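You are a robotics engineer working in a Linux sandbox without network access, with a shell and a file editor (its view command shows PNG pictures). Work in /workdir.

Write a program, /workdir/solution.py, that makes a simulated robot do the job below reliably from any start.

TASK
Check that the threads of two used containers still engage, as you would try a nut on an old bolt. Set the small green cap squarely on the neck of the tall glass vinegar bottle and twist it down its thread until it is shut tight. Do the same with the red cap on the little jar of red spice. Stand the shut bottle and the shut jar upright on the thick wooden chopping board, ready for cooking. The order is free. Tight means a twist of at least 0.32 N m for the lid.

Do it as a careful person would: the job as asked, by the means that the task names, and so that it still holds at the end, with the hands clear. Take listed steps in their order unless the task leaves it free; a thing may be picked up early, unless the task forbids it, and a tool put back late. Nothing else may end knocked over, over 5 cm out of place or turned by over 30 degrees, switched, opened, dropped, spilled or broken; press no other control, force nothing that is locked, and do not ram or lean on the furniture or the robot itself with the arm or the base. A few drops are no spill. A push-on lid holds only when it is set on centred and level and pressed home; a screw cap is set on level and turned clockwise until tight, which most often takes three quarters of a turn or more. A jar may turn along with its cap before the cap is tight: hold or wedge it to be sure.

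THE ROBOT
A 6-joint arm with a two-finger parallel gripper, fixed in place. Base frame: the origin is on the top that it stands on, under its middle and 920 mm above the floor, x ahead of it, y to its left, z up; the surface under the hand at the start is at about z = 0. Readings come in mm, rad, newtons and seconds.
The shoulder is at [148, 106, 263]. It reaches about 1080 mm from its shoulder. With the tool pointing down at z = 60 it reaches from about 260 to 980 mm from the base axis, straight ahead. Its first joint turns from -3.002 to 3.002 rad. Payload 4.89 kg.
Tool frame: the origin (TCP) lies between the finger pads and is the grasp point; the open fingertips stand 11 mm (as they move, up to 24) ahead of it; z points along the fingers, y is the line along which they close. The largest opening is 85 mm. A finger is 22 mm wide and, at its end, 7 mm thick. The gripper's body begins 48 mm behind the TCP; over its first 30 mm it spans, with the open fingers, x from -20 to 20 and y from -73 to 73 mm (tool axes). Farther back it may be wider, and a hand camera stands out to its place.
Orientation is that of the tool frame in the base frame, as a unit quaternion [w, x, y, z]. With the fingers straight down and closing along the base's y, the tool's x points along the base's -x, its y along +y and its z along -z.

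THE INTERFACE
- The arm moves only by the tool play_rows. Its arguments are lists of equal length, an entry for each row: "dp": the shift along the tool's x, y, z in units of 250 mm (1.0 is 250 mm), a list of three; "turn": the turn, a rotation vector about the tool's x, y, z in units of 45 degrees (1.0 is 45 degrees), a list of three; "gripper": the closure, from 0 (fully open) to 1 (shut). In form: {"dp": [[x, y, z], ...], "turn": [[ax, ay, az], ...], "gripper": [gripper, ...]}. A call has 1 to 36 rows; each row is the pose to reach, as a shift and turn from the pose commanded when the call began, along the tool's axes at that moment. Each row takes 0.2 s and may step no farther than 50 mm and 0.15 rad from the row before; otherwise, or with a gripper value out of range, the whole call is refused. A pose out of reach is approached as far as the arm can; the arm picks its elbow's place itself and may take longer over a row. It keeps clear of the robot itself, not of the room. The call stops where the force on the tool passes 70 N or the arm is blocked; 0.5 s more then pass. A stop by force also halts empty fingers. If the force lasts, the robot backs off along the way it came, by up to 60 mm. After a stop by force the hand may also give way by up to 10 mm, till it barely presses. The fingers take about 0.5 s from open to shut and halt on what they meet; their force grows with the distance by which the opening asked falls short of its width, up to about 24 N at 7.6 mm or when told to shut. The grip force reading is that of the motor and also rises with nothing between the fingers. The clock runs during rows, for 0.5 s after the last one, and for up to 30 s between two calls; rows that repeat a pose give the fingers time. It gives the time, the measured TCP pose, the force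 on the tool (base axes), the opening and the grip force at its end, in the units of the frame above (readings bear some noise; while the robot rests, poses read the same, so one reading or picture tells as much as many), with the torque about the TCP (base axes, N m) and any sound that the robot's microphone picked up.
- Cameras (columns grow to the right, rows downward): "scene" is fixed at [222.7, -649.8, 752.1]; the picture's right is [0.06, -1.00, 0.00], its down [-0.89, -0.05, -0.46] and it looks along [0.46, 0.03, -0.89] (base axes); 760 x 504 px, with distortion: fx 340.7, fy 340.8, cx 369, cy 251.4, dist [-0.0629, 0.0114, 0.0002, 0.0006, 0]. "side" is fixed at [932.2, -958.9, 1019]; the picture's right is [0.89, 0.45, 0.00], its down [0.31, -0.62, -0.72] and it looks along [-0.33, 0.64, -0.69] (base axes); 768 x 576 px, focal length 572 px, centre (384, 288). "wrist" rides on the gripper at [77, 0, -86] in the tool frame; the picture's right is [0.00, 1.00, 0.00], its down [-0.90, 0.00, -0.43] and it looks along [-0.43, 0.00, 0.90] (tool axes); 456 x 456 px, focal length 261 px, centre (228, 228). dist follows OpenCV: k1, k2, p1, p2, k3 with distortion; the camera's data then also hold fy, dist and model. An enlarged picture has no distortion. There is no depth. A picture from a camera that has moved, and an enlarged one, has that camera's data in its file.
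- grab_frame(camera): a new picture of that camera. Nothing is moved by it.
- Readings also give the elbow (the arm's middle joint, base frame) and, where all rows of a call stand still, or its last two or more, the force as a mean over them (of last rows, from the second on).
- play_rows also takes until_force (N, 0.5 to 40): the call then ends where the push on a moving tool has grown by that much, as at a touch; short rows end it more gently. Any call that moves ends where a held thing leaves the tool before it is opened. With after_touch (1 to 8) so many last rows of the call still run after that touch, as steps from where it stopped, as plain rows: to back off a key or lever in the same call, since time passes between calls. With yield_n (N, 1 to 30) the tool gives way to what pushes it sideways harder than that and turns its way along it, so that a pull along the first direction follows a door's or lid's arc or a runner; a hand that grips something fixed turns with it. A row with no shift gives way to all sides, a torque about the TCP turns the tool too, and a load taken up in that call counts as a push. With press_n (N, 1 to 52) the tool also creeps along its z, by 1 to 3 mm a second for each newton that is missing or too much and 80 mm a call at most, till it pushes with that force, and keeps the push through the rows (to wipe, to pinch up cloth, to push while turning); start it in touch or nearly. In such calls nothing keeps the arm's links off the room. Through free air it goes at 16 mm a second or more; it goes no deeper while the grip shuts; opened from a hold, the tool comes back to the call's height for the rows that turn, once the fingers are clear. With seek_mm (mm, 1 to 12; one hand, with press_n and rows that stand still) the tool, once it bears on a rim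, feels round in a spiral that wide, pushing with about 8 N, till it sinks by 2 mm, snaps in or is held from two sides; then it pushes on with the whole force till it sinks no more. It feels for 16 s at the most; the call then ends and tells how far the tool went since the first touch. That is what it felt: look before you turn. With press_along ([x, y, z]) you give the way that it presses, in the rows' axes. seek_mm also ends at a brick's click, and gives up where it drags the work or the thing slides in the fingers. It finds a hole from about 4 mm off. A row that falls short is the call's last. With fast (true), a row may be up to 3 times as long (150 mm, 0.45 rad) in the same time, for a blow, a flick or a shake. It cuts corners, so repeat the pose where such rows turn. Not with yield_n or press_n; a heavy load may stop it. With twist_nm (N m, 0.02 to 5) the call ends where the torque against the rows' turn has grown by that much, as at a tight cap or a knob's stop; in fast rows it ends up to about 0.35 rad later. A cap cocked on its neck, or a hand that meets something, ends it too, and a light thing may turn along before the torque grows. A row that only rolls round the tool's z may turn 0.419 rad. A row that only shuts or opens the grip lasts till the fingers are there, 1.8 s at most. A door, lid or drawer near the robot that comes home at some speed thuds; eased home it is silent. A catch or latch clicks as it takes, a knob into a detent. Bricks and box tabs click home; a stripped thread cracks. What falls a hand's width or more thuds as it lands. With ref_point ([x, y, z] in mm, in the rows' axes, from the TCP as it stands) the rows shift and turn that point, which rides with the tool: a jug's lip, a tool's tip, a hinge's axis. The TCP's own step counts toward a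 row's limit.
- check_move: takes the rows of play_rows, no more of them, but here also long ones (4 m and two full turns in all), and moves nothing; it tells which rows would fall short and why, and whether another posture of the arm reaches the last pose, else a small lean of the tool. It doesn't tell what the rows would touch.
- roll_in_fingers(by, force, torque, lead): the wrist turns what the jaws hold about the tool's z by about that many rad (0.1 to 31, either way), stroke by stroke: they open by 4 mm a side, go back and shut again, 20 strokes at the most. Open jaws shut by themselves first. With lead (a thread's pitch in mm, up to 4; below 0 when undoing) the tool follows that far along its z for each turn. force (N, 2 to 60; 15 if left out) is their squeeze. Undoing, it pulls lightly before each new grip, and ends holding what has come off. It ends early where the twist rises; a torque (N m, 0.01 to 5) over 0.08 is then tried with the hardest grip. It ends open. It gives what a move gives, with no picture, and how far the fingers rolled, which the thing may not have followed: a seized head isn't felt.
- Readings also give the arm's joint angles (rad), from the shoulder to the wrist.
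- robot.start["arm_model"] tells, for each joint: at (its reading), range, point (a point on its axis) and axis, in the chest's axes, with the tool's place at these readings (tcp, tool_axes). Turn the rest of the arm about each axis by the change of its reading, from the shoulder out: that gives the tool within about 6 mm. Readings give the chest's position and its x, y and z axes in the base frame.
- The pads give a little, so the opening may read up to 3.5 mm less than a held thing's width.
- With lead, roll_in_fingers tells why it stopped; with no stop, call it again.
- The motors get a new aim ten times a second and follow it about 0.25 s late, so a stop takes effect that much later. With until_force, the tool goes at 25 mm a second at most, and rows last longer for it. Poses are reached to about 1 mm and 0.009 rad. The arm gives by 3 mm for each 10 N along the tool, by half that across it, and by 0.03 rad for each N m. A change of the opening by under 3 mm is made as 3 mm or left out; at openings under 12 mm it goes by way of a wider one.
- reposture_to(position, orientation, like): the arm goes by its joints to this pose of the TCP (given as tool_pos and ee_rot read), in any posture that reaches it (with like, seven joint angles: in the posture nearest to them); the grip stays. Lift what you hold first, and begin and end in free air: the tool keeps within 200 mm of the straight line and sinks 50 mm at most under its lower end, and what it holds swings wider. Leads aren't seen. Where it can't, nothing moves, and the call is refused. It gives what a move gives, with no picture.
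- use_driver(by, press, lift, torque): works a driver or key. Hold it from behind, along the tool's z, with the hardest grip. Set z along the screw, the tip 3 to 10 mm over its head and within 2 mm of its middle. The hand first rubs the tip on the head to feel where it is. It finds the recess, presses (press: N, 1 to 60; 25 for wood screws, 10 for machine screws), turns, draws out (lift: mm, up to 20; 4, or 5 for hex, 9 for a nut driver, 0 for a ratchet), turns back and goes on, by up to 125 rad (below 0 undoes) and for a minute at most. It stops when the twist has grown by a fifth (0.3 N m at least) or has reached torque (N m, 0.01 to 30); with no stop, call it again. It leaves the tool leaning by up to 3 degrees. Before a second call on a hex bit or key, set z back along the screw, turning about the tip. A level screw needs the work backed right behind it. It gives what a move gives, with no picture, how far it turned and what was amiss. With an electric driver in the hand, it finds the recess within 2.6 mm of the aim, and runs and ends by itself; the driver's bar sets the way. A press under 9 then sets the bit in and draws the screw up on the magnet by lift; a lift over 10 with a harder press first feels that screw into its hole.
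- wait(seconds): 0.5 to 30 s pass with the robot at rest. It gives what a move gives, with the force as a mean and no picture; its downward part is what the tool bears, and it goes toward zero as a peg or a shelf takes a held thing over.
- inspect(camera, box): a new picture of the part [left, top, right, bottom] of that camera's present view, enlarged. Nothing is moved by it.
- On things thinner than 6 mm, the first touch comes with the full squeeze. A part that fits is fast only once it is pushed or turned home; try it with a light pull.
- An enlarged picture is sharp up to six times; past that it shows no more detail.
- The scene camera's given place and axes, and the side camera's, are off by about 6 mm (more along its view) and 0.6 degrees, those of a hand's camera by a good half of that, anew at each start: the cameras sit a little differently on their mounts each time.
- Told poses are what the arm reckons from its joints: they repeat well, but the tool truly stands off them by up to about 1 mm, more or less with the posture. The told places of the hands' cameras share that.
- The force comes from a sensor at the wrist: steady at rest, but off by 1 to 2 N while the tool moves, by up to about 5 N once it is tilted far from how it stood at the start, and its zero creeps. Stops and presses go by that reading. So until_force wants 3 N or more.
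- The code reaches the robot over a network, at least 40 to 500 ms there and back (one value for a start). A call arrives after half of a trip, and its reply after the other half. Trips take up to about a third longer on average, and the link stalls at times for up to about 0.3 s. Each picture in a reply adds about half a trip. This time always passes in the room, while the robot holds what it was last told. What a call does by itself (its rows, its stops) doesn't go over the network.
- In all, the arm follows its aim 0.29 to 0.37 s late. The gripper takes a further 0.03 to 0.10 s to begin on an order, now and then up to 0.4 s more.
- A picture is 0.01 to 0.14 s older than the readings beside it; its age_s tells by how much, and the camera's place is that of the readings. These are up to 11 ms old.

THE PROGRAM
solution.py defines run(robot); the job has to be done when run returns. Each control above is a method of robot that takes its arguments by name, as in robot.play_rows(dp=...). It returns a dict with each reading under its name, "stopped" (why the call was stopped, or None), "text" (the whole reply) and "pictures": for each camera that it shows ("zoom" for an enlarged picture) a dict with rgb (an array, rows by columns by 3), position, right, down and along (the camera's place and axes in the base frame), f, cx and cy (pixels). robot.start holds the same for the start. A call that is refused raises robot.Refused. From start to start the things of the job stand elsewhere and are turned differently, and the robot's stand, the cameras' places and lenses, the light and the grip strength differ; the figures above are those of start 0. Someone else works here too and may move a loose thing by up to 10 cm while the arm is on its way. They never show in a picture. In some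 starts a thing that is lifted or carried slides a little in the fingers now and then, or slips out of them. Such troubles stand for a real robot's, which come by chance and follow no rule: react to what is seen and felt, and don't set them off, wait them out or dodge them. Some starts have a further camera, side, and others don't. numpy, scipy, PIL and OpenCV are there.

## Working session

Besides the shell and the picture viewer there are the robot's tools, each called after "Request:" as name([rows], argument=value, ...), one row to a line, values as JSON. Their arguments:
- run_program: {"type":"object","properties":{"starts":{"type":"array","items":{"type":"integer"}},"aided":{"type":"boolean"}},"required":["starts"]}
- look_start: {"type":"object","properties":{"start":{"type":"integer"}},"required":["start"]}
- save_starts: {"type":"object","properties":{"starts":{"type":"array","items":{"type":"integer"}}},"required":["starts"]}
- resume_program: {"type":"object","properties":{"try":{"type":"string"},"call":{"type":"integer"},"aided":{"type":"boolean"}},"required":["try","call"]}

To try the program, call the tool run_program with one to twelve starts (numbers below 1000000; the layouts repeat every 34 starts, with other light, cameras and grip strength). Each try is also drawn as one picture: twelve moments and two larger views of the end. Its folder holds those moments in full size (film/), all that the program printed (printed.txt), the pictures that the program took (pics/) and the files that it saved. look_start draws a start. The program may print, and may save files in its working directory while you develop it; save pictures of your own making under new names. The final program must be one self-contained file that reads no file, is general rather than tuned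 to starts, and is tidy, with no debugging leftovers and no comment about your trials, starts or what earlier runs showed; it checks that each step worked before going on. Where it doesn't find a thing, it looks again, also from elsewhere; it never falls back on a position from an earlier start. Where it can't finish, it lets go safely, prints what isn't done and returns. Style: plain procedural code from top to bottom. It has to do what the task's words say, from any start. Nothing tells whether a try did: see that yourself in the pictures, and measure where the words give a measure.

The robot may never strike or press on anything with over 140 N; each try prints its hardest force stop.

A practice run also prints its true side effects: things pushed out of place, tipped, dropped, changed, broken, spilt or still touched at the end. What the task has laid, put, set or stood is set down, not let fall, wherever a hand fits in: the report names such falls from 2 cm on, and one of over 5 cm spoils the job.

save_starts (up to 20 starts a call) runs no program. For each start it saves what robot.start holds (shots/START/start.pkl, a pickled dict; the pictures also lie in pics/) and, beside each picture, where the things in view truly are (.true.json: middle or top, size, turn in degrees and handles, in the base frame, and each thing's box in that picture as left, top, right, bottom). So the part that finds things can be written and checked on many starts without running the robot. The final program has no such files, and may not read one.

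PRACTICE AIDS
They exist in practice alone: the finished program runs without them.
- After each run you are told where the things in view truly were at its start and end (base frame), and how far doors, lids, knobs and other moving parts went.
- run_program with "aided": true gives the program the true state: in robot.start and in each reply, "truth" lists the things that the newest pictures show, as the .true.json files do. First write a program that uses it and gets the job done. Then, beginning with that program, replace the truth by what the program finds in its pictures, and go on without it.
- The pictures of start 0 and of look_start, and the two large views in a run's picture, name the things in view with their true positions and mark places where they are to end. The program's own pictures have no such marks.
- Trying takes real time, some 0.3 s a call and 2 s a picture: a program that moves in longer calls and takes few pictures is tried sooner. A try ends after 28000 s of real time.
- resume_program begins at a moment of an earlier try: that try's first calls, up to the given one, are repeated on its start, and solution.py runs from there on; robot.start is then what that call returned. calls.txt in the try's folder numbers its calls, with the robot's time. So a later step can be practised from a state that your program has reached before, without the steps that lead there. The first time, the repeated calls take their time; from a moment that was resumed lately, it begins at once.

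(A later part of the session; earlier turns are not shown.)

View /workdir/runs/061_start179/film.png

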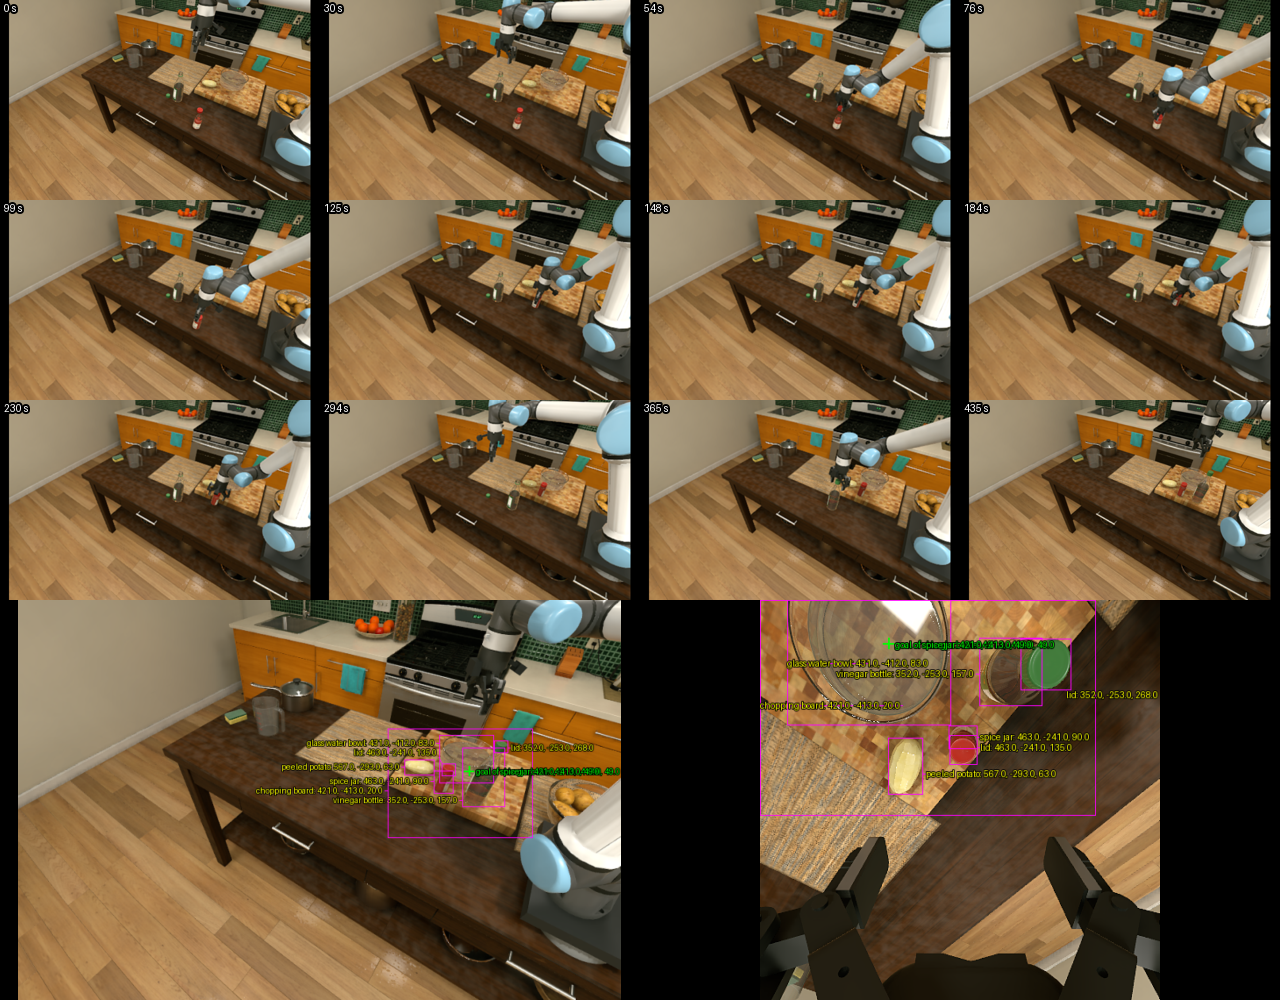

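Request:
run_program(starts=[184,185])

```text
start 184: the program ran to its end; ended at 648 s after 344 calls; force stops 0; side effects: none; picture: runs/062_start184/film.png
truly, at the start (base frame, mm): vinegar bottle middle [919.0, -71.0, 117.0], turned 63.0 degrees; spice jar middle [678.0, 54.0, 50.0], turned 78.0 degrees; chopping board middle [472.0, -460.0, 20.0], turned 180.0 degrees; lid middle [580.0, -100.0, 9.0], turned 180.0 degrees
truly, at the end (base frame, mm): vinegar bottle middle [404.0, -304.0, 157.0], turned 9.0 degrees; spice jar middle [505.0, -294.0, 90.0], turned -172.0 degrees; chopping board middle [470.0, -465.0, 20.0], turned -180.0 degrees; lid middle [404.0, -304.0, 268.0], turned 10.0 degrees; lid middle [505.0, -294.0, 135.0], turned -173.0 degrees; peeled potato middle [617.0, -345.0, 63.0], turned -161.0 degrees; glass water bowl middle [481.0, -464.0, 83.0], turned -180.0 degrees
Trying again: the cap of the spice jar is not tight yet
The spice jar is shut tight and stands on the board.
The vinegar bottle is shut tight and stands on the board.

start 185: the program ran to its end; ended at 554 s after 322 calls; force stops 0; side effects: none; picture: runs/062_start185/film.png
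truly, at the start (base frame, mm): vinegar bottle middle [704.0, -23.0, 117.0], turned -92.0 degrees; spice jar middle [638.0, -106.0, 50.0], turned 82.0 degrees; chopping board middle [372.0, -460.0, 20.0], turned 180.0 degrees; lid middle [480.0, -100.0, 9.0], turned 180.0 degrees
truly, at the end (base frame, mm): vinegar bottle middle [298.0, -302.0, 157.0], turned -151.0 degrees; spice jar middle [408.0, -288.0, 90.0], turned -51.0 degrees; chopping board middle [371.0, -461.0, 20.0], turned 180.0 degrees; lid middle [298.0, -302.0, 268.0], turned 11.0 degrees; lid middle [408.0, -288.0, 135.0], turned -87.0 degrees; peeled potato middle [518.0, -341.0, 63.0], turned -161.0 degrees; glass water bowl middle [382.0, -461.0, 83.0], turned -180.0 degrees
The spice jar is shut tight and stands on the board.
The vinegar bottle is shut tight and stands on the board.
```

View /workdir/runs/062_start184/film.png

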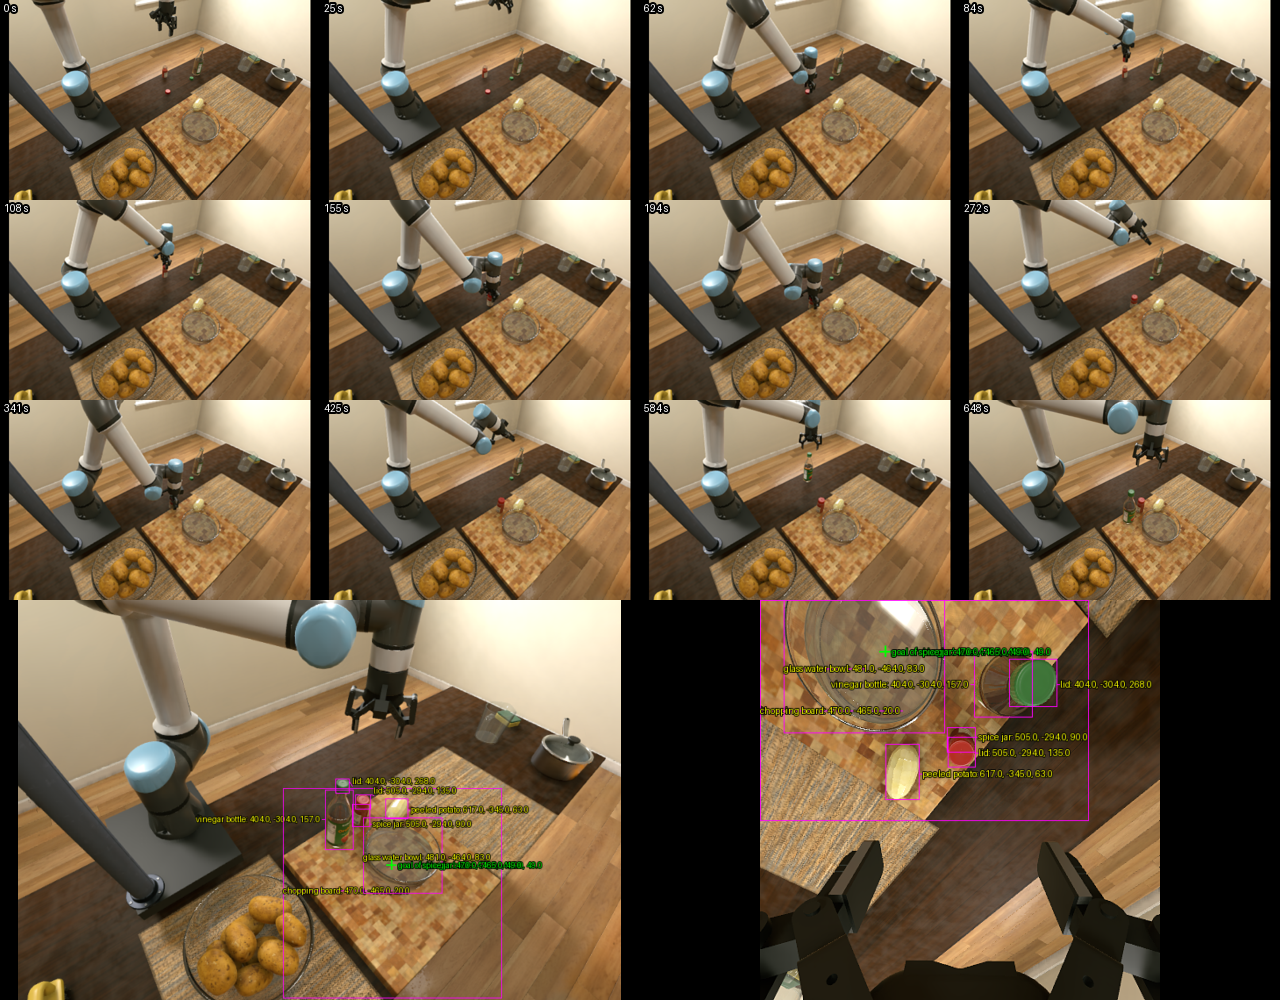

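View /workdir/runs/062_start185/film.png

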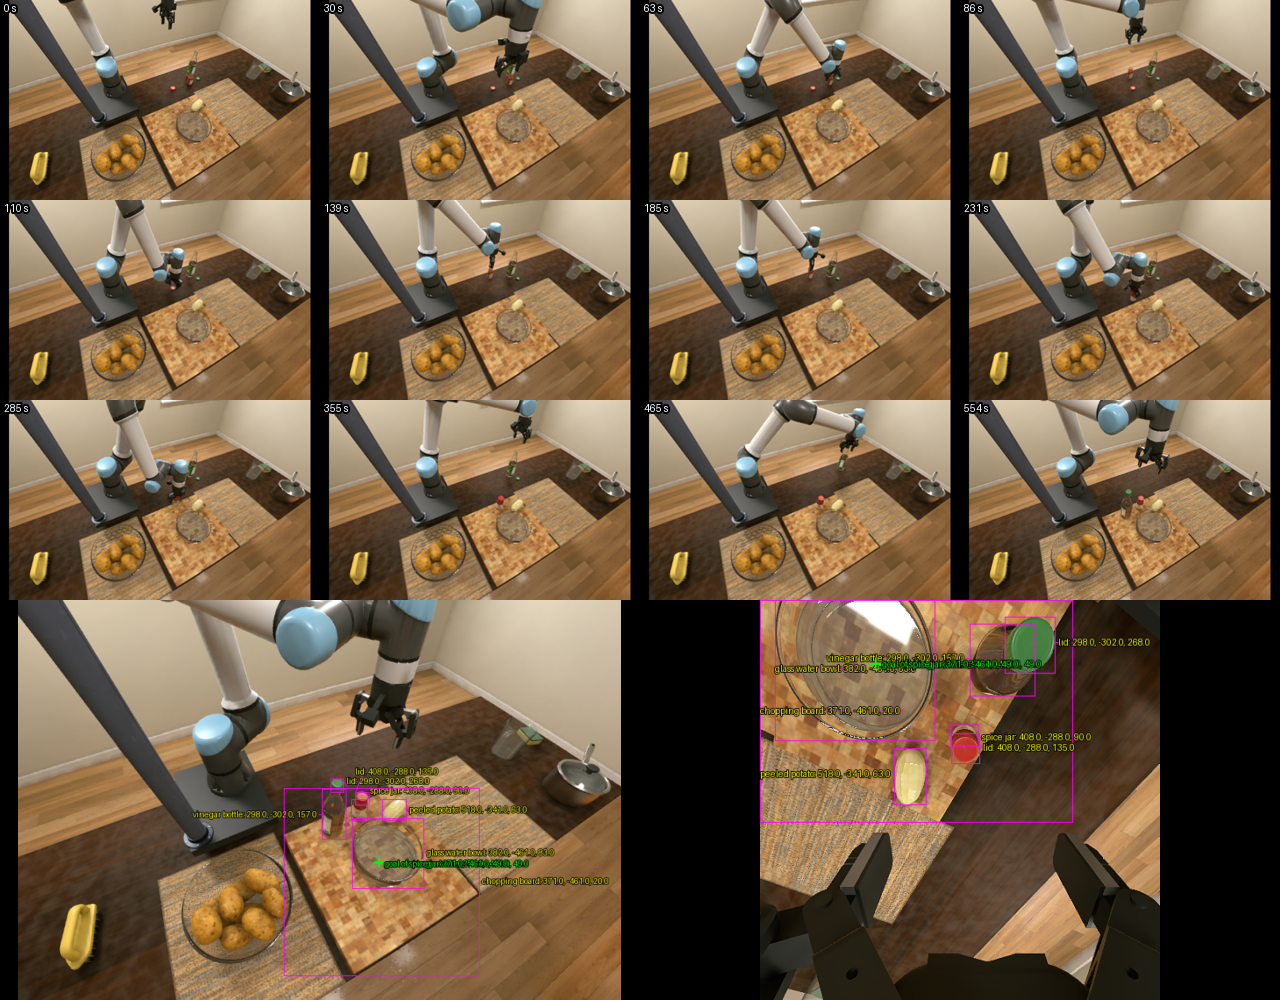

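```bash
cd /workdir && cmp solution.py main_v6.py && ls -t *.py | head -12; ls runs/062_start184; tail -5 runs/062_start184/calls.txt | cut -c1-300; grep -n "def tighten" -A75 solution.py
```

```text
solution.py
turned3.py
turned2.py
main_v6.py
main.py
exp13.py
devtail.py
exp12.py
t27.py
exp11.py
t26.py
t25.py
calls.txt
film
film.png
pics
printed.txt
solution.py
340 639.5 s play_rows
341 643.8 s play_rows
342 644.3 s inspect
343 646.6 s play_rows
344 647.1 s inspect
1160:def tighten(vessel):
1161-    """Give the last twist. What is read at the wrist counts only if the vessel has stayed under the palm."""
1162-    if vessel.wedged:
1163-        wedge(vessel)
1164-    else:
1165-        set_gap(FULL_GAP)
1166-        vessel.xy = hover_over(vessel, vessel.foot + vessel.height + 40, middle_yaw(vessel.xy) + 1.5)
1167-    high_twist = twist_with_palm(vessel, -heading(room.board.angle + np.pi / 2) * vessel.wedged)
1168-    vessel.twists += 1
1169-    vessel.tight = stray_of(vessel, arm.yaw) < 13 and high_twist
1170-    if wants_twist(vessel):
1171-        raise Hitch(f"the cap of the {vessel.name} is not tight yet")
1172-
1173-
1174-def stand_on_board(vessel):
1175-    """Carry a vessel to the front of the board and lift it over the edge, higher if it has slid
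1176-    down in the fingers and catches there."""
1177-    along = lane(vessel)
1178-    before, spot = by_board(along, vessel.radius + 12), by_board(along, -vessel.radius - 22)
1179-    bring(vessel, before, room.board.angle - np.pi / 2)
1180-    table_z = arm.p[2]
1181-    for lift in (HOVER + 8, HOVER + 28):
1182-        go(at(arm.p, table_z + BOARD_TOP + lift), step=14)
1183-        if move(at(spot, arm.p[2]), step=5, until_force=4):
1184-            break
1185-    else:
1186-        go(at(before, arm.p[2]), step=5)
1187-        raise Setback(f"the {vessel.name} met something over the board")
1188-    touch_down(lift + 12)
1189-    if arm.p[2] < table_z + BOARD_TOP - 20:
1190-        raise Setback(f"the {vessel.name} is not on the board")
1191-    vessel.foot = BOARD_TOP
1192-    release()
1193-
1194-
1195-def feel_for_cap(vessel):
1196-    """A cap that was lost over its vessel may have fallen onto the neck. If it sits on the thread
1197-    it is run down, and if it lies askew it is taken off."""
1198-    cap, top, yaw = vessel.cap, vessel.foot + vessel.height, middle_yaw(vessel.xy) + ROLL
1199-    travel(at(vessel.xy, top + FINGERTIP + 35), yaw)
1200-    set_gap(0)
1201-    if not feel([0, 0, -36]):
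1202-        return
1203-    vessel.capped = arm.p[2] - FINGERTIP < top + THREAD_DROP + 3
1204-    go(arm.p + [0, 0, 15])
1205-    set_gap(FULL_GAP)
1206-    if vessel.capped:
1207-        centre_on(vessel, top + 40, yaw)
1208-    go(at(vessel.xy, thread_height(vessel)), step=10, hold=1)
1209-    close_on(cap)
1210-    if vessel.capped:
1211-        run_down(vessel)
1212-
1213-
1214-def let_go():
1215-    """Free the hand: upright glass is stood down where it is, anything else is laid on a free spot."""
1216-    thing = arm.held
1217-    if thing and (arm.reply["finger_gap"] < CAP_HEIGHT - 7 or "left the tool" in arm.reply["text"]):
1218-        arm.held, thing.fallen = None, thing.height == CAP_HEIGHT
1219-        set_gap(FULL_GAP)
1220-        for vessel in (room.jar, room.bottle):
1221-            if (vessel.cap is thing and vessel.xy is not None and arm.p[2] > vessel.height
1222-                    and np.linalg.norm(vessel.xy - arm.p[:2]) < 100):
1223-                feel_for_cap(vessel)
1224-    if arm.held and thing.cap:
1225-        feel([0, 0, -BOARD_TOP - 4 * HOVER])
1226-        release()
1227-    elif arm.held:
1228-        rise()
1229-        if room.jar.xy is None or room.bottle.xy is None:
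1230-            survey()
1231-        thing.xy, thing.foot = next(iter(free_spots(thing, 400)), thing.xy), 0.0
1232-        travel(at(thing.xy, TRAVEL_Z - 60), best_yaw(thing)[0])
1233-        touch_down(TRAVEL_Z - 70, step=5)
1234-        release()
1235-    rise()
```

```bash
cd /workdir && cat turned3.py; echo ------; cat turned2.py; history 2>/dev/null | tail -3
```

```text
import glob, json, sys, numpy as np
# start: (bottle0, jar0, bottle1, jar1, green1, red1)
R={172:(-79,156,-139,10,-89,-73),173:(154,-149,96,75,11,-162),174:(167,92,108,-77,6,-102),175:(-124,37,176,-78,-89,-35),176:(-76,154,-136,7,-13,-109),177:(-65,133,-123,-40,-7,-99),
178:(64,120,2,-16,-11,-62),179:(69,126,12,-15,-3,-129),180:(110,-18,50,-144,-88,-49),181:(53,-62,-5,157,-32,10),182:(-178,52,125,-82,-7,-53),183:(85,-18,20,-143,-18,-47)}
for s,(b0,j0,b1,j1,g1,r1) in R.items():
    J=[json.load(open(f)) for f in sorted(glob.glob(f'runs/060_start{s}/pics/*_zoom.json'))]
    C=[j for j in J if j['position'][2]<122 and j['along'][2]<-.88]
    f0,cy0=C[0]['f'],C[0]['cy']
    H=[(j['position'][2],np.degrees(np.arctan2(j['right'][1],j['right'][0]))) for j in J if abs(j['f']-f0)<25 and abs(j['cy']-cy0)<16 and j['along'][2]<-.88 and (j['position'][2]<122 or 185<j['position'][2]<220 or 318<j['position'][2]<352)]
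    groups=[]
    for z,y in H:
        if z<120: groups.append([(z,y)])
        elif groups: groups[-1].append((z,y))
    out=[]; groups=[g for g in groups if len(g)>1]
    for g,(v0,v1,c1) in zip(groups,((j0,j1,r1),(b0,b1,g1))):
        rel0=180+g[1][1]-g[0][1]-v0
        out.append(round((rel0-(c1-v1))%360))
    print(s,len(groups),[len(g) for g in groups],'jar, bottle turned',out)
------
import glob, json, sys, numpy as np
# start: (bottle0, jar0, bottle1, jar1, green1, red1)
R={160:(-50,-52,-114,161,-13,-150),161:(-15,-12,-75,-144,-14,145),162:(104,-91,47,128,-6,-104),163:(-157,-149,141,68,-28,-126),164:(170,-71,107,105,7,-115),
165:(71,88,9,-49,7,76),166:(-64,-101,-126,135,2,-46),167:(-131,-74,168,163,6,-60),168:(-102,-90,-155,160,-108,-49),169:(150,-5,90,-146,6,-73),170:(128,140,73,-113,11,115),171:(-171,143,131,10,-7,-58)}
for s,(b0,j0,b1,j1,g1,r1) in R.items():
    J=[json.load(open(f)) for f in sorted(glob.glob(f'runs/058_start{s}/pics/*_zoom.json'))]
    C=[j for j in J if j['position'][2]<122 and j['along'][2]<-.88]
    f0,cy0=C[0]['f'],C[0]['cy']
    H=[(j['position'][2],np.degrees(np.arctan2(j['right'][1],j['right'][0]))) for j in J if abs(j['f']-f0)<25 and abs(j['cy']-cy0)<16 and j['along'][2]<-.88 and (j['position'][2]<122 or 185<j['position'][2]<220 or 318<j['position'][2]<352)]
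    groups=[]
    for z,y in H:
        if z<120: groups.append([(z,y)])
        elif groups: groups[-1].append((z,y))
    out=[]; groups=[g for g in groups if len(g)>1]
    for g,(v0,v1,c1) in zip(groups,((j0,j1,r1),(b0,b1,g1))):
        rel0=180+g[1][1]-g[0][1]-v0
        out.append(round((rel0-(c1-v1))%360))
    print(s,len(groups),[len(g) for g in groups],'jar, bottle turned',out)
```

```bash
cd /workdir && python - <<'E'
import re
s=open('turned3.py').read()
s=re.sub(r"R=\{.*?\}\n", "R={184:(63,78,9,-172,10,-173),185:(-92,82,-151,-51,11,-87)}\n", s, count=1, flags=re.S).replace('060_','062_')
s+="    print([[(round(z),round(y)) for z,y in g] for g in groups])\n"
open('turned4.py','w').write(s)
E
python turned4.py; cmp solution.py main_v6.py && echo same
```

```text
184 2 [3, 3] jar, bottle turned [270, 270]
[[(110, 82), (198, -112), (196, -49)], [(110, 90), (332, -116), (329, -54)]]
185 2 [9, 3] jar, bottle turned [268, 270]
[[(110, 110), (211, -116), (211, -116), (211, -116), (210, -116), (211, -116), (211, -116), (199, -116), (196, -54)], [(111, 87), (333, -113), (330, -51)]]
same
```

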